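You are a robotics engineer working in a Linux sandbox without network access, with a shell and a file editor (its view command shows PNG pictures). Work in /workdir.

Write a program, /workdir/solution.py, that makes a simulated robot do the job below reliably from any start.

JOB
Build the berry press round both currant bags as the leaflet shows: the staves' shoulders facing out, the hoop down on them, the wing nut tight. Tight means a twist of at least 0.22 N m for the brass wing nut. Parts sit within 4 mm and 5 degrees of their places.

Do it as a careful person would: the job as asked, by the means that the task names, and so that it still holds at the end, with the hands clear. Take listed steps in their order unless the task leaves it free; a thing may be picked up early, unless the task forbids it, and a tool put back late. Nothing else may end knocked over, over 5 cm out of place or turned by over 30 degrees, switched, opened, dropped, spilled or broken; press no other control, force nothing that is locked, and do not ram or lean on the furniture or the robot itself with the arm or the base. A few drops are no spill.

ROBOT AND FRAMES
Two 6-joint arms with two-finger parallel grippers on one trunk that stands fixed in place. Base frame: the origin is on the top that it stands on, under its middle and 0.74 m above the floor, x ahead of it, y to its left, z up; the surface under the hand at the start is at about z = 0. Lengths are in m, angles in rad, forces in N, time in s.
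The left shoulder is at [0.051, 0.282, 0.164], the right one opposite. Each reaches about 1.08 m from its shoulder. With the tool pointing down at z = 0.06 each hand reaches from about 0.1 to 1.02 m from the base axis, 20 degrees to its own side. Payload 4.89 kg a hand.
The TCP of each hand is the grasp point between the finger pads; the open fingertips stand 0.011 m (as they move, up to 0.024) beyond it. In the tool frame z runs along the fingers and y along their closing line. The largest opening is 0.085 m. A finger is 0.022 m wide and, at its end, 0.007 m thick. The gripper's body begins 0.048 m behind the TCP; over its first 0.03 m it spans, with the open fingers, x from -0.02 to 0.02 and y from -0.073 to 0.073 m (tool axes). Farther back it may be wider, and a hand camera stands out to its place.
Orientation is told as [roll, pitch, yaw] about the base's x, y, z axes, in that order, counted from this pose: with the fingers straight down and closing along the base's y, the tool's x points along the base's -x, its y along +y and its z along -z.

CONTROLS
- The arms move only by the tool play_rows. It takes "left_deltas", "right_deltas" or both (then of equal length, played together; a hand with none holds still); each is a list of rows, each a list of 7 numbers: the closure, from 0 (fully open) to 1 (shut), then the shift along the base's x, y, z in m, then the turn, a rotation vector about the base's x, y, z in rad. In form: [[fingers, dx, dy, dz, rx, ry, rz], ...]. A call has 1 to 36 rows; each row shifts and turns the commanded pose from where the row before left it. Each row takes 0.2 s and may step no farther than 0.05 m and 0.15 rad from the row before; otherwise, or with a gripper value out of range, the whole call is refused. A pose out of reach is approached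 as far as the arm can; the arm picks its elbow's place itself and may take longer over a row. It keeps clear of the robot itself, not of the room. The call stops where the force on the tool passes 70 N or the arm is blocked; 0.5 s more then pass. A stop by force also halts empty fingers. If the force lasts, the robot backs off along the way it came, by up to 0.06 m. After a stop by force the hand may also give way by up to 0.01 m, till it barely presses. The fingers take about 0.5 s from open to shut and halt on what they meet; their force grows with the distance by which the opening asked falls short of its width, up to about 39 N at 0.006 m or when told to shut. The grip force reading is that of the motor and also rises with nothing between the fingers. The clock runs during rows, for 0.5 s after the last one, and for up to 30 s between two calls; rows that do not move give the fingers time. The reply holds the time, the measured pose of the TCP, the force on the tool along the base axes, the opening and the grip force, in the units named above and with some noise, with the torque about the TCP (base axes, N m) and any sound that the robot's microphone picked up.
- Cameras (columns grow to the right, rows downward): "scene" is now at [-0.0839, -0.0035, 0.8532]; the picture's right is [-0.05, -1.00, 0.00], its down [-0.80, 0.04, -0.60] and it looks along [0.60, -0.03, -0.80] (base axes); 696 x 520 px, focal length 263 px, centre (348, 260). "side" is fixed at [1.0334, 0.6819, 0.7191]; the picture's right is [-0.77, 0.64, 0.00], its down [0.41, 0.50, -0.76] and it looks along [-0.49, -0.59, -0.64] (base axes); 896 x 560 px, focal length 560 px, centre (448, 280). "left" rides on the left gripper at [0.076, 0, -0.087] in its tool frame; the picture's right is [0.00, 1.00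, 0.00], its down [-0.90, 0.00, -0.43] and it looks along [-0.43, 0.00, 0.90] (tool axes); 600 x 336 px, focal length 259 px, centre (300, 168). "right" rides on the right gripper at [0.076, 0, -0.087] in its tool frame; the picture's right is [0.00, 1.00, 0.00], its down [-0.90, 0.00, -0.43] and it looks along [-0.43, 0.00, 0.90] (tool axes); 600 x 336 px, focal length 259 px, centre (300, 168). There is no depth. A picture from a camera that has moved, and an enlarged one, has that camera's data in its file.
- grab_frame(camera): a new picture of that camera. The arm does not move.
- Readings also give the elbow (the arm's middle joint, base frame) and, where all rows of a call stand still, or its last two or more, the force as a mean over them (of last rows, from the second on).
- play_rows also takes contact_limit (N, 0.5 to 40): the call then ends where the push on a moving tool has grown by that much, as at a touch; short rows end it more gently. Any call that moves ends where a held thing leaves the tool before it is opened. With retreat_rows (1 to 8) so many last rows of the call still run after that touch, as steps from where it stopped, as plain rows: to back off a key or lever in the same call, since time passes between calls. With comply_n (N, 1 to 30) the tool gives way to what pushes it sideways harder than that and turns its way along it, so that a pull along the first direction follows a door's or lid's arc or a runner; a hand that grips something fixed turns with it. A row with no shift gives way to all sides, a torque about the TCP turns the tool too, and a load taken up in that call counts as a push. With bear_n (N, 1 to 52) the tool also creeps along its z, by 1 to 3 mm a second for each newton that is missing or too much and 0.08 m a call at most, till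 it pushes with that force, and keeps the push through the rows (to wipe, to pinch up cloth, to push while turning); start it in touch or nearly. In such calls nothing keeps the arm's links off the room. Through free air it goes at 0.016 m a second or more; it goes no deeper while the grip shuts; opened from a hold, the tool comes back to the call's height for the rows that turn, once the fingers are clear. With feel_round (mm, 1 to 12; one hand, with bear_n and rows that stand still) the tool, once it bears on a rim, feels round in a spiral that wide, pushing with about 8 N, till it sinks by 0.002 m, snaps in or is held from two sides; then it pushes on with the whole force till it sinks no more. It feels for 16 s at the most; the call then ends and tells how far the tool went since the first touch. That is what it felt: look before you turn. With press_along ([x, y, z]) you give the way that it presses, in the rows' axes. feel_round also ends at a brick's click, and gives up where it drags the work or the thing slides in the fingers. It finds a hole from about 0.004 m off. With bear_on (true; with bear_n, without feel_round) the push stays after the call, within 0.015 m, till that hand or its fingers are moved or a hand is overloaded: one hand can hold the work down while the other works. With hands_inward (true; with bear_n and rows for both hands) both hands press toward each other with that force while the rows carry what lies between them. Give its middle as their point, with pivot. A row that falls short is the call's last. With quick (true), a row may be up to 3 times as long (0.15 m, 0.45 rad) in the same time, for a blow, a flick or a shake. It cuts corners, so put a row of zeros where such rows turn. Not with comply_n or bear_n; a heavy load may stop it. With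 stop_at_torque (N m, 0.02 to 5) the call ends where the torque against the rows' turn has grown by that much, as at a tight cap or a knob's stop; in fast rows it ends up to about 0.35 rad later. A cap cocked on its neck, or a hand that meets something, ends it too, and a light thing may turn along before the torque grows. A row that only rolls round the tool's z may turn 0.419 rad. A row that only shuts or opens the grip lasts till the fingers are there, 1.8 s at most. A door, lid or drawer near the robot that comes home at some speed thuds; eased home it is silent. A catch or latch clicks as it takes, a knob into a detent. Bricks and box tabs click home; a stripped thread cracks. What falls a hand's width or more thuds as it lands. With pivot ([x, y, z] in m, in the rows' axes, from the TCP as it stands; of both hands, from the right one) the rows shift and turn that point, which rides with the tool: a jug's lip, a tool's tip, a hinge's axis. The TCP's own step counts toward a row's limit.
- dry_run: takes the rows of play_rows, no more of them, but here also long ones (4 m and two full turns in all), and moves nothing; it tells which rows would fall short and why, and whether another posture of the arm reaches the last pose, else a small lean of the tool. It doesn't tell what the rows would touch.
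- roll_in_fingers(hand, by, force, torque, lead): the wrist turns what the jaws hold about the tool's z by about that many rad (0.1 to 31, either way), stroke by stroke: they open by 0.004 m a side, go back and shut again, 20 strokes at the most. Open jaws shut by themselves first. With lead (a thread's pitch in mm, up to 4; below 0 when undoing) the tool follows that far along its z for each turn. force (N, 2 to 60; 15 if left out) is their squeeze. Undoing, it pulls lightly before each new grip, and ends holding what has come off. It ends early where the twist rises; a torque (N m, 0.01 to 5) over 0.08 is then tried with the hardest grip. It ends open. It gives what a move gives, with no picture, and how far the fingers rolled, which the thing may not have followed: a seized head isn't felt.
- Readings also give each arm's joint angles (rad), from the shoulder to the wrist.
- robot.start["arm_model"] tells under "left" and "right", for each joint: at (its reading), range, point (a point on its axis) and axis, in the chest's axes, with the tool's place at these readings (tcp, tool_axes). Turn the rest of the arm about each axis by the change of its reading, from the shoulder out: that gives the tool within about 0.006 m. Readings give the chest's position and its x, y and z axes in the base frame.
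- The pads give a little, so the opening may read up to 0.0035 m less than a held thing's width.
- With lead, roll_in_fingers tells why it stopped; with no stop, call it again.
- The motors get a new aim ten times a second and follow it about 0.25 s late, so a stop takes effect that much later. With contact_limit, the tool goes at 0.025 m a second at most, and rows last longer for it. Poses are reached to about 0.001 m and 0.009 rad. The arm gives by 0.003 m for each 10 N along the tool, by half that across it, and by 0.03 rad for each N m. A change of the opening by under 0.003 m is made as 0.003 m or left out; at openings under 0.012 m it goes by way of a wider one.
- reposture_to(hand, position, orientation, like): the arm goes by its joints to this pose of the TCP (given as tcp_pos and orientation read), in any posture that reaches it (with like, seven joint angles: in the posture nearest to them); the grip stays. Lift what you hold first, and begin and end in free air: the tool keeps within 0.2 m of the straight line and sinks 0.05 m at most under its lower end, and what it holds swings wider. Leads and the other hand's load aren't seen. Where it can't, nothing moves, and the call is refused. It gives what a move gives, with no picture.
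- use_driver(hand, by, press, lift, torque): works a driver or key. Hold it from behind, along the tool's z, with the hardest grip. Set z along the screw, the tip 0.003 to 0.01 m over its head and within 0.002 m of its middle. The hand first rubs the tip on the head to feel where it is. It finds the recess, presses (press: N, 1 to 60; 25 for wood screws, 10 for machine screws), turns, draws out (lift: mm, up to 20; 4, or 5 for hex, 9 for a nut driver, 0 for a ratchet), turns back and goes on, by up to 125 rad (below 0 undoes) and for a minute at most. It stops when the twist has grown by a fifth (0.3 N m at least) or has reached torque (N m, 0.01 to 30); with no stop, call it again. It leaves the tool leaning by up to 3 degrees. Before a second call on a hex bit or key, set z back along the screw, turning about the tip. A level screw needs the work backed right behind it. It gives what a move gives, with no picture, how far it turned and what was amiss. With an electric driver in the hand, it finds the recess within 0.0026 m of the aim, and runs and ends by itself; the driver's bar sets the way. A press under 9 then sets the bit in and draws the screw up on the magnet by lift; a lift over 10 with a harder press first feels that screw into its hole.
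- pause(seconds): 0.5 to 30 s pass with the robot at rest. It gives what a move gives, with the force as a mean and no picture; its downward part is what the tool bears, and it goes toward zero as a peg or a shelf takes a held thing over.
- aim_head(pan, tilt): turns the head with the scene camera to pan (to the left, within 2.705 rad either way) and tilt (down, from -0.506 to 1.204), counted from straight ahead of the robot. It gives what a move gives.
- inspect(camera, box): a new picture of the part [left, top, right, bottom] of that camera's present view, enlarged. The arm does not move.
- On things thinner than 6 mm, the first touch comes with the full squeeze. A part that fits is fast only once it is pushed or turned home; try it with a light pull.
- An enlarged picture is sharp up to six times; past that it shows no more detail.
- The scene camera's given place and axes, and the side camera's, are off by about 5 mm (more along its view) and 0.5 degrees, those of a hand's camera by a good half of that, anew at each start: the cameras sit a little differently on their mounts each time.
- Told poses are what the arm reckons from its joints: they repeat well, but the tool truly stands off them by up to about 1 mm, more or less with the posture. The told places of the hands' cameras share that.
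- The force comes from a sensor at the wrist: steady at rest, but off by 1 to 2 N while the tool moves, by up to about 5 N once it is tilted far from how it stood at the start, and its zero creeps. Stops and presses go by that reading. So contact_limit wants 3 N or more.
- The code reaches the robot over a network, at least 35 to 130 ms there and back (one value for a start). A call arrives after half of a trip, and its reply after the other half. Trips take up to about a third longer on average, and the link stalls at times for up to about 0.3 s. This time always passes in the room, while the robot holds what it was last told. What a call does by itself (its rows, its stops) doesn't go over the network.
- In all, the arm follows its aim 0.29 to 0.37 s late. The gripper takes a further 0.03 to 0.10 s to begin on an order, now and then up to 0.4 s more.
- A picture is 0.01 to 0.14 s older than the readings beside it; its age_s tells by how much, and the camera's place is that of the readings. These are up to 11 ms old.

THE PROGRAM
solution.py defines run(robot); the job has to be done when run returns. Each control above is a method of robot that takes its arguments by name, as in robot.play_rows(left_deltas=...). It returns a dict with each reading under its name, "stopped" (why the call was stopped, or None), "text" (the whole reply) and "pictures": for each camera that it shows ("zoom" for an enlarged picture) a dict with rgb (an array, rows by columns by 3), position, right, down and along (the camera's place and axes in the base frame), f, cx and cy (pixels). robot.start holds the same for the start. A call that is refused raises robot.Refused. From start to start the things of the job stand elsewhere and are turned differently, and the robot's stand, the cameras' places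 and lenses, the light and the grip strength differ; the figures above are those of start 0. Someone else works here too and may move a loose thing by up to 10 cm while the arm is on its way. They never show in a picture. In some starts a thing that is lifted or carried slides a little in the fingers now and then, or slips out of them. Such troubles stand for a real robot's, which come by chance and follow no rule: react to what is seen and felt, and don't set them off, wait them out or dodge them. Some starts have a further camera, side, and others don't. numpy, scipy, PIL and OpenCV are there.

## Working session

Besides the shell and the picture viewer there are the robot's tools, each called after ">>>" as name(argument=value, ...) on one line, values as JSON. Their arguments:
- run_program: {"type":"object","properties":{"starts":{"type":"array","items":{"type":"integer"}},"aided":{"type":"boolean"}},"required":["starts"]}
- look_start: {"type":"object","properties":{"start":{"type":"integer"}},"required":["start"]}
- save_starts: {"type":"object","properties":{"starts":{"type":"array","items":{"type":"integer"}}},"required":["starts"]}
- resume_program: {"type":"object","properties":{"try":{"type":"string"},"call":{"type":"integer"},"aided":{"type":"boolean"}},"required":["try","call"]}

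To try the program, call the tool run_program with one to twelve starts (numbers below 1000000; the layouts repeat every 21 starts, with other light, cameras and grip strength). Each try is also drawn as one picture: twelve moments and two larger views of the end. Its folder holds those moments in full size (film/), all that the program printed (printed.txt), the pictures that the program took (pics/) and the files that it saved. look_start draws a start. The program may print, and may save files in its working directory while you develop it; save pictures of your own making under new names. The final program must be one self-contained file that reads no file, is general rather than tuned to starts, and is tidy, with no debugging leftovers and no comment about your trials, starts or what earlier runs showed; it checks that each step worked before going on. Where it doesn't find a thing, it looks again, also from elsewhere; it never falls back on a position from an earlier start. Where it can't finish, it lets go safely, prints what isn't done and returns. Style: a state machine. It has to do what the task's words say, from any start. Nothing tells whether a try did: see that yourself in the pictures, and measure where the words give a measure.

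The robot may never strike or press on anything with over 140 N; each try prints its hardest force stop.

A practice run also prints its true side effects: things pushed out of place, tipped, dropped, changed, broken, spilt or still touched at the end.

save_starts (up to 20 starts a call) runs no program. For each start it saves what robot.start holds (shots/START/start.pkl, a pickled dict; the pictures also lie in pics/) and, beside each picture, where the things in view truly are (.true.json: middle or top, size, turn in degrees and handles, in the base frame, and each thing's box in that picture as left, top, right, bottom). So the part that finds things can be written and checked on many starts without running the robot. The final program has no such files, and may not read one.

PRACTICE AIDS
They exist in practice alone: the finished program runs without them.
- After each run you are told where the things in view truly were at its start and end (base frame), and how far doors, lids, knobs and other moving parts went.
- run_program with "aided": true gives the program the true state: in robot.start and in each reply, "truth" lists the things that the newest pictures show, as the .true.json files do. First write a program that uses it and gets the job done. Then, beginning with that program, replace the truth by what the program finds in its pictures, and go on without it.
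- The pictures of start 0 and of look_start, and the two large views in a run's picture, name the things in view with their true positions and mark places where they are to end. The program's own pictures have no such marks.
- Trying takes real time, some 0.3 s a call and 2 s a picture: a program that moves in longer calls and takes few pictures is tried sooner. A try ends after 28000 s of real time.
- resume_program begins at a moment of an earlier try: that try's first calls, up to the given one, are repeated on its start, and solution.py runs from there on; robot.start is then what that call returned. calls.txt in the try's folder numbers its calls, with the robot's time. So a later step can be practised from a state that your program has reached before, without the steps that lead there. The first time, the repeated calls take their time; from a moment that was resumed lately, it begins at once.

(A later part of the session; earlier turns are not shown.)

View /tmp/a.png

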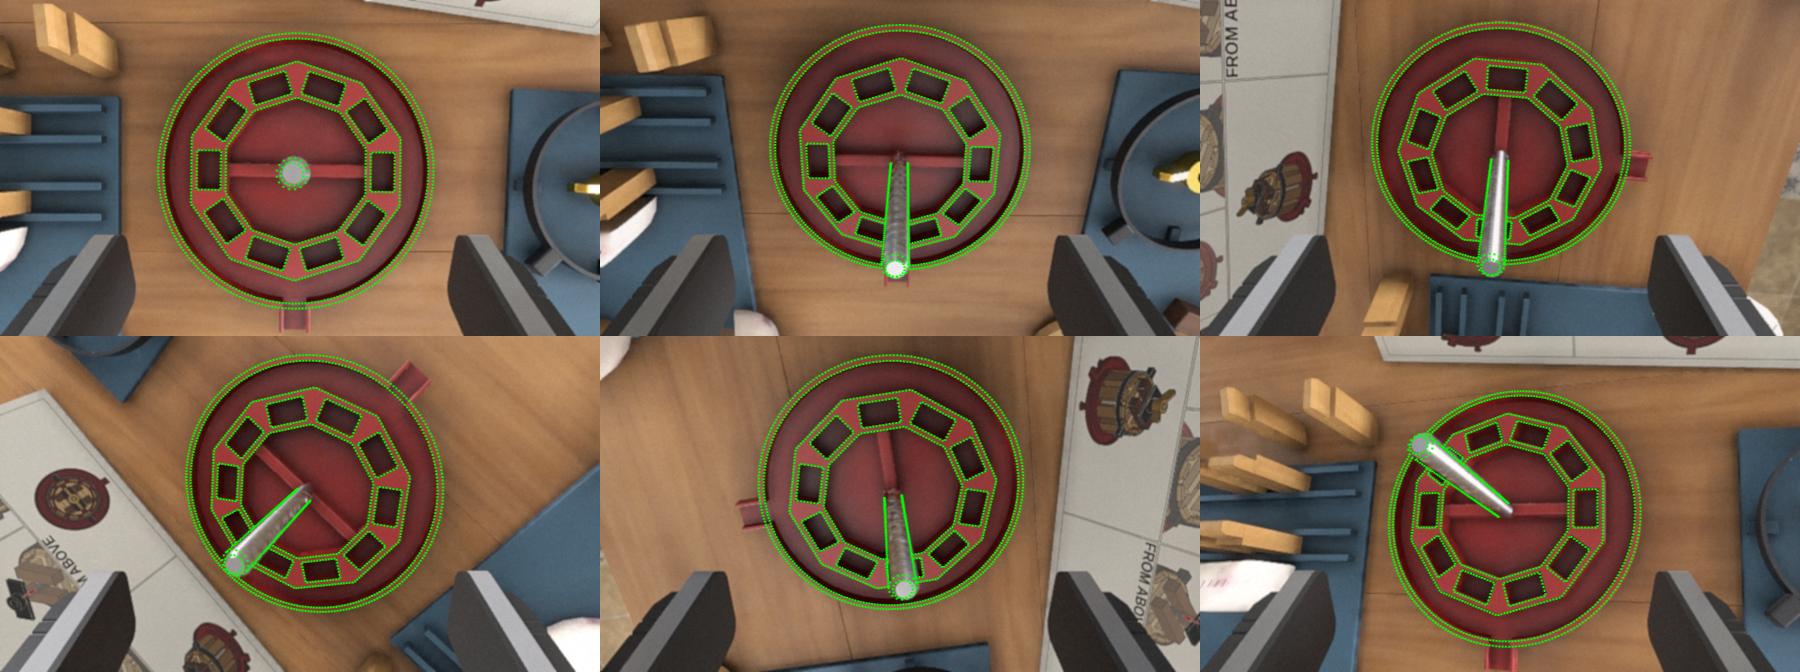

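```bash
cd /workdir && wc -l src/*.py && cat build.sh && cat src/70_job.py
```

```text
   255 src/10_geometry.py
    72 src/20_parts.py
   238 src/30_fit.py
   176 src/40_arm.py
   126 src/45_room.py
   296 src/50_find.py
   313 src/60_plan.py
   311 src/65_place.py
   590 src/70_job.py
  2377 total
#!/bin/sh
cd /workdir
if [ "$1" = final ]; then cat src/*.py | grep -v '# dev$' | sed 's/  # final$//' > solution.py
else cat src/*.py dev/tail.py | grep -v '# final$' > solution.py; fi
python -m py_compile solution.py && wc -l solution.py


# ---------------------------------------------------------------- the job

class Way:
    """How a part comes down to its place (mm).

    It passes the spindle's tip `aside` of its aim, goes slowly over the last `entry`, and is safe to
    let go once it is within `caught` of its seat.
    """

    def __init__(self, entry, caught, aim=(0, 0, 0), aside=0):
        self.entry, self.caught, self.aim, self.aside = entry * MM, caught * MM, pose(np.array(aim) * MM), aside * MM


WAYS = {"bag": Way(18, 7, (0, 1, 0), 4), "stave": Way(20, 11), "hoop": Way(26, 12), "board": Way(30, 7, (0, 0.5, 0), 4),
        "block": Way(6, 6), "plate": Way(48, 8), "nut": Way(22, 8, (0, 0, 11))}
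ONTO_TABLE = Way(6, 100)
FEELERS = layer(circle(2 * MM, 6), 0)

RESTING = np.array([5 * MM, 5 * MM, 0.3 * MM, 0.5 * DEG, 0.5 * DEG, 5 * DEG])
MEASURED = np.array([5 * MM, 5 * MM, MM, 0.5 * DEG, 0.5 * DEG, 5 * DEG])
FIRM = np.array([MM, 1.5 * MM, MM, 2 * DEG, 0.7 * DEG, 3 * DEG])
SLID = np.array([2 * MM, MM, 2 * MM, 2 * DEG, 5 * DEG, 2 * DEG])

STROKE = 2.9
HUB_FLATS = np.array([-36, 0, 36, 144, 180, 216]) * DEG
SNUG, TIGHT = 0.25, 0.37
MOST_TRANSFERS, MOST_STROKES, MOST_SETBACKS = 80, 40, 10


class Job(Workplace):
    """The state machine. Each state does one thing and returns the next state."""

    def __init__(self, robot):
        super().__init__(robot)
        self.transfer = self.way_back = self.leaflet_home = self.trouble = None
        self.transfers = self.strokes = self.setbacks = self.refuges = 0
        self.leaflet_aside, self.idle_twist, self.tight = 0.0, 0.0, False

    def run(self, state):
        while state:
            try:
                state = state()
            except Exception as trouble:
                note("!!", type(trouble).__name__, trouble, level=0)  # dev
                if not isinstance(trouble, (Setback, Stuck)): note(traceback.format_exc(), level=0)  # dev
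                self.setbacks += 1
                if self.trouble is None and (isinstance(trouble, Stuck) or self.setbacks > MOST_SETBACKS):
                    self.trouble, self.setbacks = trouble, MOST_SETBACKS
                state = self.recover if self.setbacks <= MOST_SETBACKS + 5 else self.report

    # ------------------------------------------------------------ getting ready

    def begin(self):
        for arm in (self.left, self.right):
            if arm.pose[2, 3] < 0.4:
                arm.move(shifted(arm.pose, UP * (0.4 - arm.pose[2, 3])))
        return self.make_room

    def make_room(self):
        """Slides the leaflet between the shoulders, where the upper arms pass it on both sides, or off a part beside it."""
        self.find_leaflet()
        frame, working = self.leaflet.frame, self.arm
        if self.leaflet_home is None:
            self.leaflet_home = frame[:3, 3]
        corners = carry(frame, [[-0.115, y, 0.215] for y in (-0.21, 0.21)])
        sideways = (self.leaflet_aside - corners[:, 1].mean()) / frame[1, 1] * frame[:3, 1]
        self.slide_leaflet(frame[:3, 3] + sideways + X_AXIS * max(0.14 - corners[:, 0].min() - sideways[0], 0))
        self.arm = working
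        return self.survey

    def survey(self):
        """Looks over the table, first on the side where the work was, and again from elsewhere if parts are missing."""
        arms = [self.arm, self.arm.other] * 2
        for look, arm in enumerate(arms):
            self.rounds += bool(self.mats) and arm is arms[0]
            self.arm, views = arm, self.survey_views(arm)
            self.find_base(views)
            if arm.mount is UNKNOWN_MOUNT:
                self.calibrate_camera(arm, views)
            if self.transfers and not look:
                self.audit()
            self.take_stock(arm, views)
            if not any(self.missing(name) for name in KINDS):
                break
        return self.choose

    # ------------------------------------------------------------ planning a step

    def choose(self):
        """Takes the next step of the leaflet and picks a part, an arm and a grasp for it."""
        checkpoint(self)  # dev
        name = next((name for name in KINDS if self.open_slots(name)), None)
        if self.tight or self.trouble:
            return self.tidy
        if name is None:
            return self.return_to_nut
        self.transfers += 1
        if self.transfers > MOST_TRANSFERS:
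            raise Stuck(f"the {name} does not go to its place")
        parts = sorted((part for part in self.loose if part.kind.name == name),
                       key=lambda part: (tilt_of(part.frame) > 40 * DEG, np.linalg.norm(part.middle - self.base.middle)))
        if not parts:
            raise Setback(f"no {name} is in sight")
        strays = [part for part in self.loose if np.linalg.norm((part.middle - self.base.frame[:3, 3])[:2]) < 0.11]
        blockers = sorted((part for part in nearby(self.loose, parts[0].middle, 0.1) if part not in parts),
                          key=lambda part: np.linalg.norm(part.middle - parts[0].middle))
        toppled = [part for part in parts if tilt_of(part.frame) > 25 * DEG]
        fit_in, shift = self.plan_fitting, self.plan_shifting
        urgent = [([part for part in strays if part in parts], fit_in), (strays, shift)]
        usual = [(parts, fit_in), (parts, shift), (toppled, self.plan_passing), (blockers, shift)]
        for stage in (urgent, usual, [(strays + toppled, self.plan_plucking)]):
            for give, (candidates, plan), rank in itertools.product((0.0, BOLD), stage, (0, 1)):
                if self.pick_best(candidates, plan, rank, give):
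                    note("==", self.part.kind.name, self.transfer.slot, self.arm.name, self.part.middle, "merit", self.transfer.merit, self.transfer.pick_slack / MM, self.transfer.place_slack / MM, "give", give, "t", self.arm.reply["clock"])  # dev
                    return self.approach
        middle = parts[0].middle
        if not self.leaflet_aside and LEAFLET.distance(carry(inverse(self.leaflet.frame), middle)) < 0.1:
            self.arm = self.left if middle[1] > 0 else self.right
            self.leaflet_aside = -0.09 * self.arm.side
            return self.make_room
        raise Setback(f"no {name} can be reached")

    def pick_best(self, parts, plan, rank, give):
        """Plans for each part with its nearer (rank 0) or its farther arm, and keeps the best plan."""
        options = []
        for part in parts:
            nearer = self.left if part.middle[1] + 0.1 * self.arm.side > self.base.frame[1, 3] else self.right
            arm = nearer.other if rank else nearer
            transfer = plan(arm, part, give)
            if transfer:
                options.append((transfer.merit / (1 + len(part.failed_grasps)), arm, part, transfer))
                if options[-1][0] > 0.6:
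                    break
        if options:
            _, self.arm, self.part, self.transfer = max(options, key=first)
        return bool(options)

    def plan_fitting(self, arm, part, give):
        """A transfer into the press, the far places first. A tight way in serves where there is no free one."""
        kind, grasps, things = part.kind, FITTING[part.kind.name], self.things(but=part)
        aims = {slot: self.base.frame @ PLACES[kind.name][slot] @ WAYS[kind.name].aim for slot in self.open_slots(kind.name)}
        slots = sorted(aims, key=lambda slot: arm.side * carry(aims[slot], kind.shape.middle)[1])
        picks = pick_rating(arm, part, grasps, Ground(things, give))
        for ground, some in itertools.product((Ground(things), Ground(things, BOLD)), (slots[:2], slots[2:])):
            goals = [(slot, aims[slot] @ pose(axes=twin)) for slot in some for twin in kind.twins]
            transfer = best_transfer(arm, part, grasps, goals, ground, picks)
            if transfer:
                return transfer
        return None

    def plan_shifting(self, arm, part, give):
        """A transfer to a free spot. A part that was set down there before has to end more upright."""
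        grasps, things = SHIFTING[part.kind.name], self.things(but=part)
        picks = pick_rating(arm, part, grasps, Ground(things, give))
        return set_down(arm, part, grasps, picks, things, np.round(part.frame[2, 2]) + (0.5 if part.parked else -0.5))

    def plan_passing(self, arm, part, give):
        """A transfer to the other hand, for a part that one hand cannot stand upright."""
        grasps, things = SHIFTING[part.kind.name], self.things(but=part)
        return pass_on(arm, part, grasps, pick_rating(arm, part, grasps, Ground(things, give)), things)

    def plan_plucking(self, arm, part, give):
        """A transfer to a free spot, for a part that lies so that the fingers cannot meet its faces."""
        grasps, things = rough_grasps(part), self.things(but=part)
        picks, ground = pick_rating(arm, part, grasps, Ground(things, give)), Ground(things)
        spots = free_poses(arm, ground, part.shape, part.frame[:3, :3], 2) if picks[0].any() else ()
        return best_transfer(arm, part, grasps, [(None, goal) for goals in spots for goal in goals[::2]], ground, picks)

    # ------------------------------------------------------------ looking closely

    def confirm(self, views, reach):
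        """Measures the part in close views. The newest one has to show it there by itself."""
        part = self.part
        score, frame = follow_part(views, part, self.things(), reach, RESTING if len(views) < 2 else MEASURED)
        newest = edge_score(views[-1:], part.shape, frame, neighbours(part, self.parts()))
        note("  seen", score, "newest", newest, (carry(frame, part.shape.middle) - part.middle) / MM, apart(frame, part.frame)[1] / DEG, "tilt", tilt_of(frame) / DEG, "z", carry(frame, part.shape.corners)[:, 2].min() / MM)  # dev
        if score < STILL_THERE or newest < 0.33:
            show("lost", views[-1], [part], self.parts())  # dev
            self.forget(part)
            raise Setback(f"the {part.kind.name} is not where it was")
        if score < part.kind.sure and len(views) > 1 and not part.failed_grasps:
            show("doubt", views[-1], [part], self.parts())  # dev
            raise Setback(f"the {part.kind.name} does not lie as it seemed")
        part.frame = by_seam(views, frame, neighbours(part, self.parts())) if part.shape is BAG else frame

    def look_at_part(self):
        return self.arm.close_view(self.part.shape, self.part.frame)

    def look_at_base(self):
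        view = self.arm.close_view(BASE, self.base.frame)
        if not any(self.refit_base([view], reach * MM) for reach in (5, 15)):
            show("nobase", view, [self.base], self.parts())  # dev
            raise Setback("the press's base is not where it was")
        show("base", view, [self.base, *self.built.values(), self.part])  # dev

    def look_in_hand(self):
        """Measures how the part sits in the fingers. Tells whether it could be made out."""
        tool, shape = self.arm.pose, self.part.shape
        expected = tool @ self.held
        views = [self.arm.close_view(shape, expected)]

        def fitted(guess, give, doubt):
            frame = fit(views, shape, guess, reaches=(3, 2, 1.5, 1, 0.7), give=give, axes=tool[:3, :3])
            pads = frame @ inverse(self.held) @ PADS
            shift, angle = apart(pads, tool @ PADS)
            sideways = min(np.linalg.norm((pads - tool @ PADS)[:2, 3]) / (2.5 * MM), 1.2)
            return edge_score(views, shape, frame) - doubt * (1 + sideways + shift / (20 * MM) + angle / (30 * DEG)), frame

        def best_slid(turns, shifts):
            guesses = [tool @ PADS @ pose(axes=axes) @ inverse(PADS) @ self.held for axes in turns]
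            return sorted((slide(views, shape, guess, shifts, 0.8 * MM) for guess in guesses), key=first, reverse=True)

        along, across = tool[:3, [0, 2]], np.outer(np.arange(-3, 3.1, 1.5) * MM, tool[:3, 1])
        swings = [rot_y(swing * DEG) @ rot_x(lean * DEG) for swing in range(-30, 31, 3) for lean in range(-4, 5, 2)]
        twists = [rot_y(swing * DEG) @ turn(twist * DEG * self.held[:3, 2]) for swing in (-4, 0, 4) for twist in range(-15, 16, 3)]
        slid = best_slid(swings, square_grid(16.5 * MM, 1.5 * MM, along))[:6]
        slid += best_slid(twists, np.vstack(square_grid(9 * MM, 1.5 * MM, along) + across[:, None]))[:3]
        options = [fitted(expected, FIRM, 0), *(fitted(frame, SLID, 0.04) for _, frame in slid)]
        score, self.part.frame = max(options, key=first)
        change = inverse(PADS) @ inverse(tool) @ self.part.frame @ inverse(self.held) @ PADS  # dev
        note("  in hand", options[0][0], max(o[0] for o in options[1:]), change[:3, 3] / MM, turn_vector(change[:3, :3]) / DEG, self.arm.width / MM)  # dev
        show("held", views[0], [self.part])  # dev
        self.held = inverse(tool) @ self.part.frame
        return score > 0.28

    def accept(self):
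        """Counts the part as built in if it sits closely in an open place."""
        part, name = self.part, self.part.kind.name
        for slot in self.open_slots(name):
            if self.misfit(part, slot)[0] < 10 * MM: note("  misfit", self.misfit(part, slot)[0] / MM, self.misfit(part, slot)[1] / DEG)  # dev
            if name != "nut" and self.sits(part, slot, CLOSE):
                self.forget(part)
                self.built[name, slot], self.setbacks = part, 0
                return True
        return False

    # ------------------------------------------------------------ moving a part

    def approach(self):
        """Comes over the part and looks at it from two places."""
        arm, part, transfer = self.arm, self.part, self.transfer
        self.clear_away(arm)
        planned, tool = part.frame, part.frame @ transfer.grasp.frame
        arm.set_width(transfer.grasp.width + transfer.pick_slack)
        ready = shifted(tool, APPROACH * way_out(tool))
        asides = [shifted(ready, way * 0.05 * tool[:3, 1]) for way in (1, -1)]
        if not any(self.try_to_go(arm, self.raised(arm, aside, 0.07)) for aside in asides):
            self.go(arm, self.raised(arm, ready, 0.07))
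        views = [self.look_at_part()]
        self.confirm(views, 8 * MM)
        if apart(part.frame, planned)[0] > 3 * MM or apart(part.frame, planned)[1] > 10 * DEG:
            return self.choose
        self.go(arm, self.raised(arm, ready))
        if arm.move(ready, 0.1, contact_limit=8):
            raise Setback("the hand met something on its way down")
        views.append(self.look_at_part())
        self.confirm(views, 3 * MM)
< truncated lines 276-285 >
...)), 0.05)
        if arm.creep(tool, 4 * MM, 6) and apart(arm.pose, tool)[0] > 3 * MM:
            raise Setback(f"the fingers met something at the {part.kind.name}")
        arm.set_width(0)
        note("  gripped", (arm.width - grasp.width) / MM, arm.squeeze, arm.force)  # dev
        if not grasp.closed_at(arm.width):
            raise Setback(f"the fingers did not close on the {part.kind.name}")
        held = inverse(arm.pose) @ part.frame
        held[1, 3] = inverse(grasp.frame)[1, 3]
        if arm.creep(shifted(arm.pose, 0.02 * UP), 4 * MM, 20):
            raise Setback(f"the {part.kind.name} did not come up")
        self.held, self.refuges = held, 0
        self.way_back = Transfer(grasp, 0, part.frame, self.transfer.pick_slack, 0)
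        return self.bring

    def bring(self):
        """Carries the part over its goal and measures both there."""
        arm, part, transfer = self.arm, self.part, self.transfer
        if part.kind.name == "nut" and transfer.slot is not None:
            transfer.goal = transfer.goal @ pose(axes=rot_z(STROKE - roll_of(arm.side, transfer.goal @ inverse(self.held))))
        tool = transfer.goal @ inverse(self.held)
        self.go(arm, self.raised(arm, tool))
        made_out = self.look_in_hand()
        if transfer.slot is None:
            return self.hand_over if transfer.onward else self.lower
        shift, angle = apart(transfer.goal @ inverse(self.held), tool)
        if made_out and (shift > 2.5 * MM or angle > 2 * DEG):
            grasp = Grasp(inverse(self.held), transfer.grasp.width)
            (made_out,), (transfer.place_slack,) = rated(arm, transfer.goal, [grasp], self.ground(BOLD), SLACKS[1:])
        if not made_out:
            raise Setback(f"the {part.kind.name} has slid in the fingers")
        within = inverse(self.base.frame) @ transfer.goal
        self.look_at_base()
        transfer.goal = self.base.frame @ within
        return self.lower

    def hand_over(self):
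        """The other hand comes straight in and takes the part, and the first one draws back."""
        giver, taker, grasp = self.arm, self.arm.other, self.transfer.onward
        tool = self.part.frame @ grasp.frame
        gap = hand_gap(Grasp(inverse(self.held), self.transfer.grasp.width), grasp)
        note("  handover gap", gap / MM, giver.pose[:3, 2], tool[:3, 2])  # dev
        if gap < HANDS_APART - 5 * MM:
            raise Setback(f"the {self.part.kind.name} has slid in the fingers")
        taker.set_width(grasp.width + SLACKS[0])
        self.go(taker, tool @ DRAWN_BACK)
        taker.move(between(taker.pose, tool, 0.5), 0.1)
        show("meet", taker.close_view(self.part.shape, self.part.frame), [self.part])  # dev
        met = taker.creep(tool, 5 * MM, 6) and apart(taker.pose, tool)[0] > 4 * MM
        if not met:
            taker.set_width(0)
        note("  taken", met, apart(taker.pose, tool)[0] / MM, (taker.width - grasp.width) / MM, taker.force, giver.width / MM)  # dev
        taken = not met and grasp.closed_at(taker.width)
        leaving, width = (giver, self.transfer.grasp.width) if taken else (taker, grasp.width)
        if taken:
            self.arm, self.held = taker, inverse(taker.pose) @ self.part.frame
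            self.transfer = self.way_back = Transfer(grasp, 0, self.way_back.goal, SLACKS[0], 0)
        leaving.set_width(width + SLACKS[0])
        leaving.creep(leaving.pose @ DRAWN_BACK, 5 * MM, 8)
        if not taken:
            raise Setback(f"the {taker.name} hand did not get the {self.part.kind.name}")
        return self.put_aside

    def sink(self, seat):
        """Goes straight down, touch by touch, while the part still sinks. Gives the tool's height over `seat`."""
        arm = self.arm
        for limit in (6, 8, 10):
            before = arm.pose[2, 3]
            stopped = arm.creep(shifted(arm.pose, UP * (seat - 4 * MM - before)), 1.2 * MM, limit)
            self.check_grip()
            if not stopped or arm.pose[2, 3] - seat < 2 * MM or before - arm.pose[2, 3] < 0.5 * MM:
                break
        return arm.pose[2, 3] - seat

    def holding(self):
        return self.held is not None and self.arm.width > THINNEST

    def check_grip(self):
        if not self.holding():
            raise Setback(f"the {self.part.kind.name} slipped out of the fingers")

    def lower(self):
        """Lowers the part by touch. Where it lands on a rim, it tries a ring of spots round its aim."""
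        arm, part, transfer = self.arm, self.part, self.transfer
        way = ONTO_TABLE if transfer.slot is None else WAYS[part.kind.name]
        tool = transfer.goal @ inverse(self.held)
        arm.move(shifted(self.raised(arm, tool, way.entry), way.aside * transfer.goal[:3, 1]), 0.05)
        arm.creep(shifted(tool, way.entry * UP), 5 * MM, 8)
        gap = self.sink(tool[2, 3])
        note("  lowered", (arm.pose - tool)[:3, 3] / MM, arm.force, arm.torque, bool(arm.reply["stopped"]))  # dev
        for feeler in FEELERS if transfer.tries else ():
            if gap > way.caught:
                arm.move(shifted(arm.pose, 3 * MM * UP), 0.05)
                arm.move(shifted(tool, feeler + (gap + 3 * MM) * UP), 0.05)
                gap = self.sink(tool[2, 3])
                note("  felt", (arm.pose - tool)[:3, 3] / MM, arm.force, arm.torque)  # dev
        if gap <= way.caught:
            return self.start_thread if way is WAYS["nut"] else self.release
        transfer.tries += 1
        if transfer.tries > 1:
            raise Setback(f"the {part.kind.name} does not go down")
        self.rise()
        return self.bring

    def rise(self):
        """Goes straight up till the hand and its load are clear."""
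        arm = self.arm
        if arm.creep(self.raised(arm, arm.pose, 0.01), 5 * MM, 15):
            raise Setback("the hand caught on its way up")

    def release(self):
        arm, part, transfer = self.arm, self.part, self.transfer
        part.frame = pose([*(arm.pose @ self.held)[:2, 3], transfer.goal[2, 3]], transfer.goal[:3, :3])
        part.placings += transfer.slot is not None
        part.parked = transfer.slot is None and transfer is not self.way_back
        self.held = None
        arm.set_width(transfer.grasp.width + transfer.place_slack)
        if arm.creep(shifted(arm.pose, APPROACH * way_out(arm.pose)), 5 * MM, 8):
            raise Setback("the hand caught on its way up")
        return self.check

    def check(self):
        """Looks from two places whether the part stays where it was put."""
        arm = self.arm
        views = [self.look_at_part()]
        asides = [shifted(arm.pose, way * 0.04 * arm.pose[:3, 1]) for way in (1, -1, 0)]
        arm.move(self.raised(arm, arm.pose))
        any(self.try_to_go(arm, self.raised(arm, aside, 0.03)) for aside in asides)
        if self.transfer.slot is not None:
            self.look_at_base()
        views.append(self.look_at_part())
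        self.confirm(views, 5 * MM)
        show("put", views[-1], [self.part], self.parts())  # dev
        kind = self.part.kind
        if self.accept() and kind.count > 1 and not self.open_slots(kind.name):
            return self.review
        return self.carry_on

    def review(self):
        """Looks whether a step's later parts have left the earlier ones in their places."""
        self.audit()
        return self.carry_on

    def carry_on(self):
        if self.leaflet_aside:
            self.leaflet_aside = 0.0
            return self.make_room
        return self.choose

    # ------------------------------------------------------------ the wing nut

    def start_thread(self):
        """Turns the nut on the thread's first turn, then pulls lightly to feel that the thread has it."""
        checkpoint(self, "nut")  # dev
        arm = self.arm
        arm.roll_to(-STROKE, 0.25, bear_n=4)
        self.check_grip()
        seated = arm.pose
        arm.creep(shifted(seated, 5 * MM * UP), 0.5 * MM, 7)
        self.check_grip()
        if apart(arm.pose, seated)[0] < 2.5 * MM:
            self.forget(self.part)
            self.built["nut", 0] = self.part
            return self.wind_back
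        self.transfer.tries += 1
        if self.transfer.tries > 3:
            raise Setback("the nut does not take the thread")
        self.rise()
        return self.bring

    def on_hub(self):
        """The tool's pose on two flats of the nut's hub, clear of its wings, that leaves the longest stroke."""
        arm, square = self.arm, self.part.frame @ FITTING["nut"][0].frame
        rolls = wrap(roll_of(arm.side, square) + HUB_FLATS)
        return rolled(arm.side, square[:3, 3], -UP, rolls[rolls < STROKE].max())

    def leave_nut(self):
        arm = self.arm
        self.part.frame, self.held = arm.pose @ self.held, None
        arm.set_width(0.046)
        arm.move(shifted(arm.pose, 0.04 * UP))

    def wind_back(self):
        """Lets go of the nut and passes back over its wings."""
        self.leave_nut()
        self.arm.roll_to(roll_of(self.arm.side, self.on_hub()), 0.4)
        return self.take_nut

    def return_to_nut(self):
        self.part = self.built["nut", 0]
        self.clear_away(self.arm)
        self.go(self.arm, shifted(self.on_hub(), 0.04 * UP))
        self.arm.set_width(0.046)
        return self.take_nut

    def take_nut(self):
        arm, nut = self.arm, self.part
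        views = [self.look_at_part()]
        nut.frame = max((slide(views, NUT, nut.frame @ pose(axes=rot_z(angle * DEG)), square_grid(3 * MM, MM), 0.8 * MM)
                         for angle in range(-90, 90, 3)), key=first)[1]
        self.confirm(views, 2 * MM)
        show("nut", views[0], [nut], self.parts())  # dev
        tool = self.on_hub()
        arm.move(shifted(tool, 0.04 * UP), 0.05)
        self.idle_twist = arm.torque[2]
        if arm.creep(tool, 5 * MM, 8):
            raise Setback("the fingers met the nut")
        arm.set_width(0)
        if not FITTING["nut"][0].closed_at(arm.width):
            raise Setback("the fingers did not close on the nut's hub")
        self.held = inverse(arm.pose) @ nut.frame
        return self.turn_nut

    def over_seat(self):
        return (self.arm.pose @ self.held)[2, 3] - PLACES["nut"][0][2, 3]

    def turn_nut(self):
        """One stroke, slower near the seat, till the nut is snug."""
        arm = self.arm
        self.strokes += 1
        if self.strokes > MOST_STROKES:
            raise Stuck("the nut does not come tight")
        for _ in range(3):
            stopped = arm.roll_to(-STROKE, 0.165 if self.over_seat() < 3.5 * MM else 0.35, bear_n=3, stop_at_torque=SNUG)
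            note("  stroke", self.strokes, (arm.pose @ self.held)[:3, 3] / MM, arm.roll, arm.force, arm.torque, arm.width / MM, bool(stopped))  # dev
            if stopped and self.over_seat() < 4 * MM:
                checkpoint(self, "tight")  # dev
                return self.tighten
            if arm.roll < 0.1 - STROKE:
                break
        return self.wind_back

    def tighten(self):
        """Turns the nut in short steps till it resists twice in a row with well over the torque asked for.

        It does not linger, since a held twist can work the parts under the nut out of their places.
        """
        arm, twists = self.arm, [0.0]
        for _ in range(12):
            if arm.roll < 0.03 - STROKE:
                break
            arm.roll_to(max(arm.roll - 0.1, -STROKE), 0.11)
            twists = [twists[-1], arm.torque[2] - self.idle_twist]
            note("  twist", arm.roll, twists[-1], self.over_seat() / MM, arm.width / MM, arm.reply["clock"])  # dev
            if min(twists) > SNUG and np.mean(twists) > TIGHT:
                return self.inspect
            if max(twists) < 0.06:
                return self.turn_nut
        return self.wind_back

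    def inspect(self):
        """Lets go of the tight nut and looks whether the plate and the blocks have kept their places."""
        self.leave_nut()
        self.tight = True
        views = self.work_views()
        for (name, slot), part in self.built.items():
            if name in ("hoop", "board", "block", "plate"):
                score, part.frame = follow_part(views, part, self.parts(), 2.5 * MM, RESTING)
                note("  final", name, slot, score, self.misfit(part, slot)[0] / MM, self.misfit(part, slot)[1] / DEG, level=0)  # dev
                if score > FOUND and not self.sits(part, slot, ALLOWED):
                    self.trouble = Stuck(f"the {name} has left its place under the nut")
        show("final", views[-1], list(self.built.values()))  # dev
        return self.tidy

    # ------------------------------------------------------------ after a setback, and at the end

    def recover(self):
        """Puts down what the hand holds, or frees the empty hand, so that the job can look round again."""
        arm = self.arm
        if self.part is not None:
            self.part.failed_grasps.append(self.transfer.grasp)
        if self.holding() and self.part in self.loose:
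            self.refuges += 1
            return self.put_aside if self.refuges < 4 else self.let_go
        if self.held is not None:
            self.forget(self.part)
            self.held = None
        if arm.squeeze > 10:
            arm.set_width(arm.width + 8 * MM)
        if arm.pose[2, 3] < 0.3:
            arm.creep(self.raised(arm, arm.pose, 0.04), 5 * MM, 15)
        return self.tidy if self.trouble or self.tight else self.make_room

    def put_aside(self):
        """Takes the part in the hand to a free spot on the table, or else back to where it was."""
        arm, part = self.arm, self.part
        self.clear_away(arm)
        self.rise()
        part.frame = arm.pose @ self.held
        grasp = Grasp(inverse(self.held), self.transfer.grasp.width)
        spot = self.refuges != 2 and set_down(arm, part, [grasp], IN_HAND, self.things(but=part))
        self.transfer = spot or self.way_back
        return self.bring

    def let_go(self):
        """Sets the part down on whatever is under it."""
        arm = self.arm
        arm.creep(shifted(arm.pose, UP * (0.02 - arm.pose[2, 3])), 4 * MM, 5)
        self.forget(self.part)
        self.held = None
        return self.recover

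    def tidy(self):
        """Takes the hands away and slides the leaflet back to where it stood."""
        self.stand_by()
        self.find_leaflet()
        self.slide_leaflet(self.leaflet_home)
        return self.report

    def report(self):
        undone = [f"fitting the {name}" for name in KINDS if self.open_slots(name)] + ["tightening the nut"] * (not self.tight)
        if undone or self.trouble:
            print(f"Not done: {', '.join(undone) or 'the last check'} ({self.trouble}).")
        else:
            print("The press is built and its nut is tight.")


def run(robot):
    job, state = start(robot)  # dev
    job.run(state)  # dev
    job = Job(robot)  # final
    job.run(job.begin)  # final
```

```bash
cd /workdir && cat src/65_place.py
```

```text
# ---------------------------------------------------------------- the workplace

SOCKET_TURNS = np.array([pose(axes=rot_z(k * 36 * DEG)) for k in range(10)])
PLACES = {
    "bag": [pose(axes=axes) @ pose([0, 0.5 * MM, 31 * MM]) for axes in (UPRIGHT, HALF_TURN)],
    "stave": list(SOCKET_TURNS @ pose([67 * MM, 0, 30 * MM])),
    "hoop": [pose([0, 0, 105 * MM])],
    "board": [pose([0, 0, 100 * MM], axes) for axes in (UPRIGHT, HALF_TURN)],
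    "block": [pose([x * MM, 0, 128 * MM], rot_z(np.pi / 2)) for x in (-25, 25)],
    "plate": [pose([0, 0, 152 * MM])],
    "nut": [pose([0, 0, 170 * MM])]}
LEEWAYS = np.linspace((2.4 * MM, 2.5 * DEG), (4 * MM, 5 * DEG), 4)
CLOSE, FAIR, ALLOWED = 0, 1, 3

UNSEEN = Thing(Shape([box(300, 750, -700, 700, 0, 200)], spacing=200, skin=30), np.eye(4))
SURVEY = [(0.44, 0.56, 0.42), (0.30, 0.33, 0.32), (0.44, 0.30, 0.30), (0.57, 0.33, 0.32), (0.44, 0.04, 0.18)]
ELSEWHERE = [(0, 0, 0, 0.54), (0.04, -0.05, -0.05, 0.5), (0.02, 0.05, 0.04, 0.42), (0.06, -0.1, 0, 0.5)]
ROUND_BASE = [(0, 0, 0), (-0.13, 0, 0), (0, 0.14, -1.5), (0.12, 0, -2.4), (0, -0.11, 1.4), (0.08, 0.1, 0)]
SETTLED = np.array([20 * MM, 20 * MM, 0.3 * MM, 0.1 * DEG, 0.1 * DEG, 20 * DEG])


class Setback(Exception):
    """A step did not go as planned. The job frees the hand, looks round and carries on from what it sees."""


class Stuck(Exception):
    """The job cannot go on."""


def follow_part(views, part, things, reach=5 * MM, give=LOOSE):
    """Fits a part near where it was. Gives the score and the pose, which is turned round if that fits clearly better."""
    slid = slide(views, part.shape, part.frame, square_grid(reach, 1.25 * MM), 0.8 * MM, neighbours(part, things))[1]
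    best = max((settle(views, part, guess, things, give=give) for guess in (part.frame, slid)), key=first)
    alike = [settle(views, part, guess, things, give=give) for guess in look_alikes(part.shape, best[1])]
    return max([best, *((score - 0.06, frame) for score, frame in alike)], key=first)


def along_rib(views, frame):
    """Of the ten turns at which the base's sockets fit, the one at which its rib and its spout fit too."""
    return max(frame @ SOCKET_TURNS, key=lambda option: slide(views, RIB_AND_SPOUT, option, square_grid(2 * MM, MM), MM)[0])


class Workplace:
    """What is known of the table, and the ways to look at it and to move over it."""

    def __init__(self, robot):
        self.robot = robot
        self.left, self.right = Arm(robot, "left"), Arm(robot, "right")
        self.left.other, self.right.other = self.right, self.left
        self.behind = Thing(BEHIND, np.eye(4))
        self.leaflet = self.base = self.cloth = None
        self.mats, self.loose, self.built = {}, [], {}
        self.arm, self.part, self.held = self.right, None, None
        self.rounds = 0

    # ------------------------------------------------------------ what is known

    def parts(self):
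        return [*self.loose, *self.built.values()]

    def missing(self, name):
        return max(KINDS[name].count - sum(part.kind.name == name for part in self.parts()), 0)

    def things(self, but=None):
        things = [self.behind, self.leaflet, self.base, self.cloth, *self.mats.values(), *self.parts()]
        return [thing for thing in things if thing is not None and thing is not but] + [UNSEEN] * (len(self.mats) < 2)

    def ground(self, give=0.0):
        return Ground(self.things(but=self.part if self.held is not None else None), give)

    def move_base(self, frame):
        frame = pose([*frame[:2, 3], 0], rot_z(heading(frame[:, 0])))
        for part in self.built.values():
            part.frame = frame @ inverse(self.base.frame) @ part.frame
        self.base.frame = frame

    def forget(self, part):
        self.loose = [other for other in self.loose if other is not part]

    def open_slots(self, name):
        return [slot for slot in range(len(PLACES[name])) if (name, slot) not in self.built]

    def misfit(self, part, slot):
        """How far a part is from a place: distance and angle."""
        place = self.base.frame @ PLACES[part.kind.name][slot]
        angle = min(apart(part.frame, place @ pose(axes=twin))[1] for twin in part.kind.twins)
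        return np.linalg.norm(part.middle - carry(place, part.shape.middle)), angle

    def sits(self, part, slot, leeway):
        """Whether a part sits in a place. The leeway widens, up to what the job allows, each time it is put in anew."""
        return np.all(self.misfit(part, slot) < LEEWAYS[np.clip(part.placings - 1, leeway, ALLOWED)])

    # ------------------------------------------------------------ moving about

    def points(self, arm):
        load = [carry(self.held, self.part.shape.skin)] if self.held is not None and arm is self.arm else []
        return np.vstack([hand_points(arm.width), *load])

    def try_to_go(self, arm, end, give=0.0):
        frames = route(arm, self.ground(give), arm.pose, end, self.points(arm))
        if frames is None:
            note("no route", arm.name, end[:3, 3])  # dev
            return False
        stopped = arm.follow(frames)
        if stopped or apart(arm.pose, end)[0] > 8 * MM:
            raise Setback(f"the {arm.name} arm did not arrive: {stopped}")
        return True

    def go(self, arm, *ends):
        """Goes to the first of the poses to which there is a way."""
        for end in ends:
            there = np.dot(apart(arm.pose, end), (1, 0.2)) < 3 * MM
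            if there or self.try_to_go(arm, end) or self.try_to_go(arm, end, BOLD):
                return
        raise Setback(f"there is no way for the {arm.name} arm")

    def raised(self, arm, tool, least=0.0):
        """The pose over `tool` from which the hand and its load can travel."""
        return shifted(tool, UP * max(least, self.ground().depth(carry(tool, self.points(arm)), TRAVEL_MARGIN)))

    def clear_away(self, arm):
        """Makes way for an arm: the other one goes to its parking place."""
        if apart(arm.other.pose, arm.other.parking)[0] > 0.01:
            self.go(arm.other, arm.other.parking, arm.other.waiting)

    def stand_by(self):
        for arm in (self.arm, self.arm.other):
            self.go(arm, arm.waiting)

    # ------------------------------------------------------------ the leaflet

    def find_leaflet(self):
        """Finds the leaflet's stand in the head's picture. It keeps its known place while the arms hide it."""
        view = View(self.robot.grab_frame(camera="scene")["pictures"]["scene"])
        shifts = square_grid(0.17, 5 * MM)
        slid = sorted((slide([view], LEAFLET, pose([0.27, 0, 0], rot_z(angle * DEG)), shifts, 4 * MM)
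                       for angle in range(-20, 21, 2)), key=first, reverse=True)
        fits = [fit([view], LEAFLET, frame, reaches=(8, 5, 3, 3), give=FLAT) for _, frame in slid[:4]]
        if self.leaflet is None or slid[0][0] > FOUND:
            self.leaflet = Thing(LEAFLET, max(fits, key=lambda frame: edge_score([view], LEAFLET, frame)), soft=0)
        note("leaflet", slid[0][0], self.leaflet.frame[:2, 3], heading(self.leaflet.frame[:, 0]) / DEG)  # dev

    def leaflet_grips(self, shift):
        """The arms and their poses on the leaflet's top edge that serve for a shift, the freest first."""
        frame, behind, options = self.leaflet.frame, Ground([self.behind]), []
        down = unit(frame[:3, :3] @ [143, 0, -267.5])
        for arm, along, lean in itertools.product((self.left, self.right), np.arange(0, 0.191, 0.01), range(-30, 31, 10)):
            closing = arm.side * unit(np.cross(down, frame[:3, 1]))
            approach = np.cos(lean * DEG) * down - arm.side * np.sin(lean * DEG) * frame[:3, 1]
            grip = pose(carry(frame, [-0.144, arm.side * along, 0.267]) + 5 * MM * down,
                        np.column_stack([np.cross(closing, approach), closing, approach]))
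            tools = np.array([shifted(grip, share * shift - back * down) for share in (0, 1) for back in (0, 0.05)])
            if arm.side * (2 * frame[1, 3] + shift[1]) <= 0.02 and arm_room(arm, tools, behind, arm.other.pose).min() > 0:
                room = (behind.distance(posture(arm.side, tools)[1]) - BALLS).min()
                options.append((room - abs(lean) * 0.1 * MM, arm, grip, tools[1]))
        return [option[1:] for option in sorted(options, key=first, reverse=True)[:20]]

    def drag_leaflet(self, shift):
        """Takes the leaflet's stand by its top edge and shifts it. Tells whether an arm had a way to do so."""
        self.stand_by()
        for arm, grip, backed in self.leaflet_grips(shift):
            if self.try_to_go(arm, backed):
                self.arm = arm
                arm.set_width(0.05)
                arm.move(grip, 0.08, contact_limit=8)
                arm.set_width(0)
                arm.move(shifted(arm.pose, shift), 0.05, contact_limit=15)
                self.leaflet.frame = shifted(self.leaflet.frame, (arm.pose - grip)[:3, 3] * [1, 1, 0])
                arm.set_width(0.04)
                arm.move(shifted(arm.pose, (backed - grip)[:3, 3]), 0.1)
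                self.go(arm, arm.waiting)
                return True
        return False

    def slide_leaflet(self, goal):
        """Slides the leaflet's stand to a place, in stages where no grip serves for the whole way."""
        for _ in range(5):
            shift = goal - self.leaflet.frame[:3, 3]
            if np.linalg.norm(shift) < 12 * MM or not any(self.drag_leaflet(share * shift) for share in (1, 0.5, 0.25)):
                break
            self.find_leaflet()

    # ------------------------------------------------------------ looking round

    def aim_camera(self, arm, eye, target, swing=0.0):
        """Brings an arm's camera to a place and opens the fingers out of its sight. Tells whether there was a way."""
        there = self.try_to_go(arm, looking(eye, target, arm.side * swing))
        if there and arm.width < 0.08:
            arm.set_width(WIDEST)
        return there

    def survey_views(self, arm):
        """Views of an arm's side of the table, from other places in each round."""
        self.clear_away(arm)
        *shift, ahead = ELSEWHERE[self.rounds % len(ELSEWHERE)]
        views = [arm.wide_view() for x, y, aim in SURVEY
                 if self.aim_camera(arm, np.add([x, y, 0.5], shift) * [1, arm.side, 1], [ahead, arm.side * aim, 0])]
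        if len(views) < 2:
            raise Setback(f"the {arm.name} arm cannot look round")
        return views

    def basket(self):
        """The base with the staves that stand in it."""
        return Group([(BASE, np.eye(4)), *((STAVE, PLACES[name][slot]) for name, slot in self.built if name == "stave")])

    def refit_base(self, views, reach=5 * MM):
        """Fits the base near where it was. Tells whether it is there."""
        score, frame = follow_part(views, Thing(self.basket(), self.base.frame), self.parts(), reach, SETTLED)
        note("  base", score, (frame - self.base.frame)[:3, 3] / MM, wrap(heading(frame[:, 0]) - heading(self.base.frame[:, 0])) / DEG)  # dev
        if score > STILL_THERE:
            self.move_base(frame)
        return score > STILL_THERE

    def find_base(self, views):
        if self.base is not None and self.refit_base(views[-3:], 10 * MM):
            return
        score, frame = locate(views[-3:], self.basket(), pose([0.48, 0, 0]), 0.2, range(0, 360 if self.built else 36, 6))
        note("base", score, frame[:2, 3], heading(frame[:, 0]) / DEG)  # dev
        if score < 0.25:
            raise Setback("the press's base is not in sight")
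        if self.built:
            self.move_base(min(frame @ SOCKET_TURNS, key=lambda frame: apart(frame, self.base.frame)[1]))
        else:
            self.base = Thing(BASE, along_rib(views, frame))

    def calibrate_camera(self, arm, views):
        """Finds how the camera sits on its mount, from views all round the base."""
        middle = self.base.frame[:3, 3] + 0.06 * UP
        close = [arm.view((125, 70, 475, 266)) for x, y, swing in ROUND_BASE
                 if self.aim_camera(arm, middle + [x, arm.side * y, 0.33], middle, swing)]
        frame, mount = calibrate(close + views[-3:], BASE, self.base.frame)
        note("mount", arm.name, len(close), mount[:3, 3] / MM, turn_vector(mount[:3, :3]) / DEG, edge_score(close, BASE, frame), frame[:2, 3], heading(frame[:, 0]) / DEG)  # dev
        if edge_score(close, BASE, frame) < 0.6:
            self.base = None
            raise Setback("the press's base does not look as it should")
        self.move_base(frame if self.built else along_rib(close, frame))
        arm.mount = mount
        for view in views:
            view.camera = view.told @ mount

    def work_views(self):
        """Views of the press from over it and from two sides. They have to show its base where it was."""
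        arm, hoop = self.arm, self.base.frame @ PLACES["hoop"][0]
        views = [arm.close_view(HOOP, hoop) for x, y, swing in ROUND_BASE[:3]
                 if self.aim_camera(arm, hoop[:3, 3] + [x, arm.side * y, 0.285], hoop[:3, 3], swing)]
        if not views or not self.refit_base(views):
            raise Setback("the press's base is not where it was")
        return views

    def find_nut_on_spindle(self, views):
        """Counts the nut as built in if it sits on the spindle, at any height and turn."""
        place, heights = self.base.frame @ PLACES["nut"][0], np.outer(np.arange(-2, 18) * MM, UP)
        frame = max((slide(views, NUT, place @ pose(axes=rot_z(angle * DEG)), heights, MM) for angle in range(0, 180, 5)), key=first)[1]
        frame = fit(views, NUT, frame, reaches=(2, 1.5, 1), give=SETTLED)
        note("  nut on spindle", edge_score(views, NUT, frame), (frame - place)[:3, 3] / MM)  # dev
        if edge_score(views, NUT, frame) > FOUND:
            self.loose = [part for part in self.loose if part.shape is not NUT]
            self.built["nut", 0] = Part(KINDS["nut"], frame)

    def audit_place(self, views, name, slot):
        """Counts a place as filled just if the views show a part in it."""
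        known = self.built.pop((name, slot), None)
        part = known or Part(KINDS[name], self.base.frame @ PLACES[name][slot])
        doubles = [other for other in self.loose if other.kind is part.kind and np.linalg.norm(other.middle - part.middle) < 15 * MM]
        score, part.frame = follow_part(views, part, [other for other in self.parts() if other not in doubles], 2.5 * MM, SETTLED)
        note("  audit", name, slot, score, self.misfit(part, slot)[0] / MM, self.misfit(part, slot)[1] / DEG, bool(known))  # dev
        if score > (STILL_THERE if known else FOUND) and self.sits(part, slot, FAIR):
            self.loose = [other for other in self.loose if other not in doubles]
            self.built[name, slot] = part
        elif known:
            self.loose.append(known)

    def audit(self):
        """Looks closely at the places of the step that was begun last and of the one that is due."""
        views = self.work_views()
        if not self.open_slots("plate"):
            self.find_nut_on_spindle(views)
        begun = [name for name in KINDS if len(self.open_slots(name)) < KINDS[name].count]
        due = [name for name in KINDS if self.open_slots(name)]
        for name in KINDS:
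            if name in begun[-1:] + due[:1] and name != "nut":
                for slot in range(KINDS[name].count):
                    self.audit_place(views, name, slot)
        show("review", views[-1], list(self.built.values()))  # dev

    def take_stock(self, arm, views):
        """Finds the mat, the loose parts and the cloth on an arm's side of the table."""
        usual = ("bag", "stave", "plate") if arm is self.right else ("nut", "hoop", "board", "block")
        names = KINDS if len(self.mats) == 2 else usual
        shape = TRAY if arm is self.left else RACK
        self.mats[arm.name] = Thing(shape, locate(views, shape, pose([0.51, 0.31 * arm.side, 0]), 0.16, range(-14, 15, 2))[1])
        for part in [part for part in self.loose if part.middle[1] * arm.side > -0.05]:
            score, part.frame = follow_part(views, part, self.things())
            note("  again", part.kind.name, score, level=2)  # dev
            if score < STILL_THERE:
                self.forget(part)
        middle = self.mats[arm.name].frame[1, 3] - arm.side * MAT_SIDE
        low, high = sorted((middle + arm.side * (TABLE_SIDE + 0.02), middle - arm.side * 0.14))
        search = Search(views, [0.16, low, -8 * MM], [TABLE_FRONT, high, 0.22 if self.built else 0.12], middle)
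        for wide, name in itertools.product((False, True), names):
            if self.missing(name):
                self.loose += search.find(KINDS[name], self.missing(name), self.things(), wide)
        for part in self.loose:
            if part.middle[1] * arm.side > -0.05:
                search.reconsider(part, self.things(but=part))
        if arm is self.right:
            self.cloth = search.cloth(self.things(but=self.cloth))
        note("stock", arm.name, "missing", {name: self.missing(name) for name in KINDS if self.missing(name)})  # dev
        show("stock", views[len(views) // 2], [self.base, self.mats[arm.name], *self.parts(), *filter(None, [self.cloth])])  # dev
```

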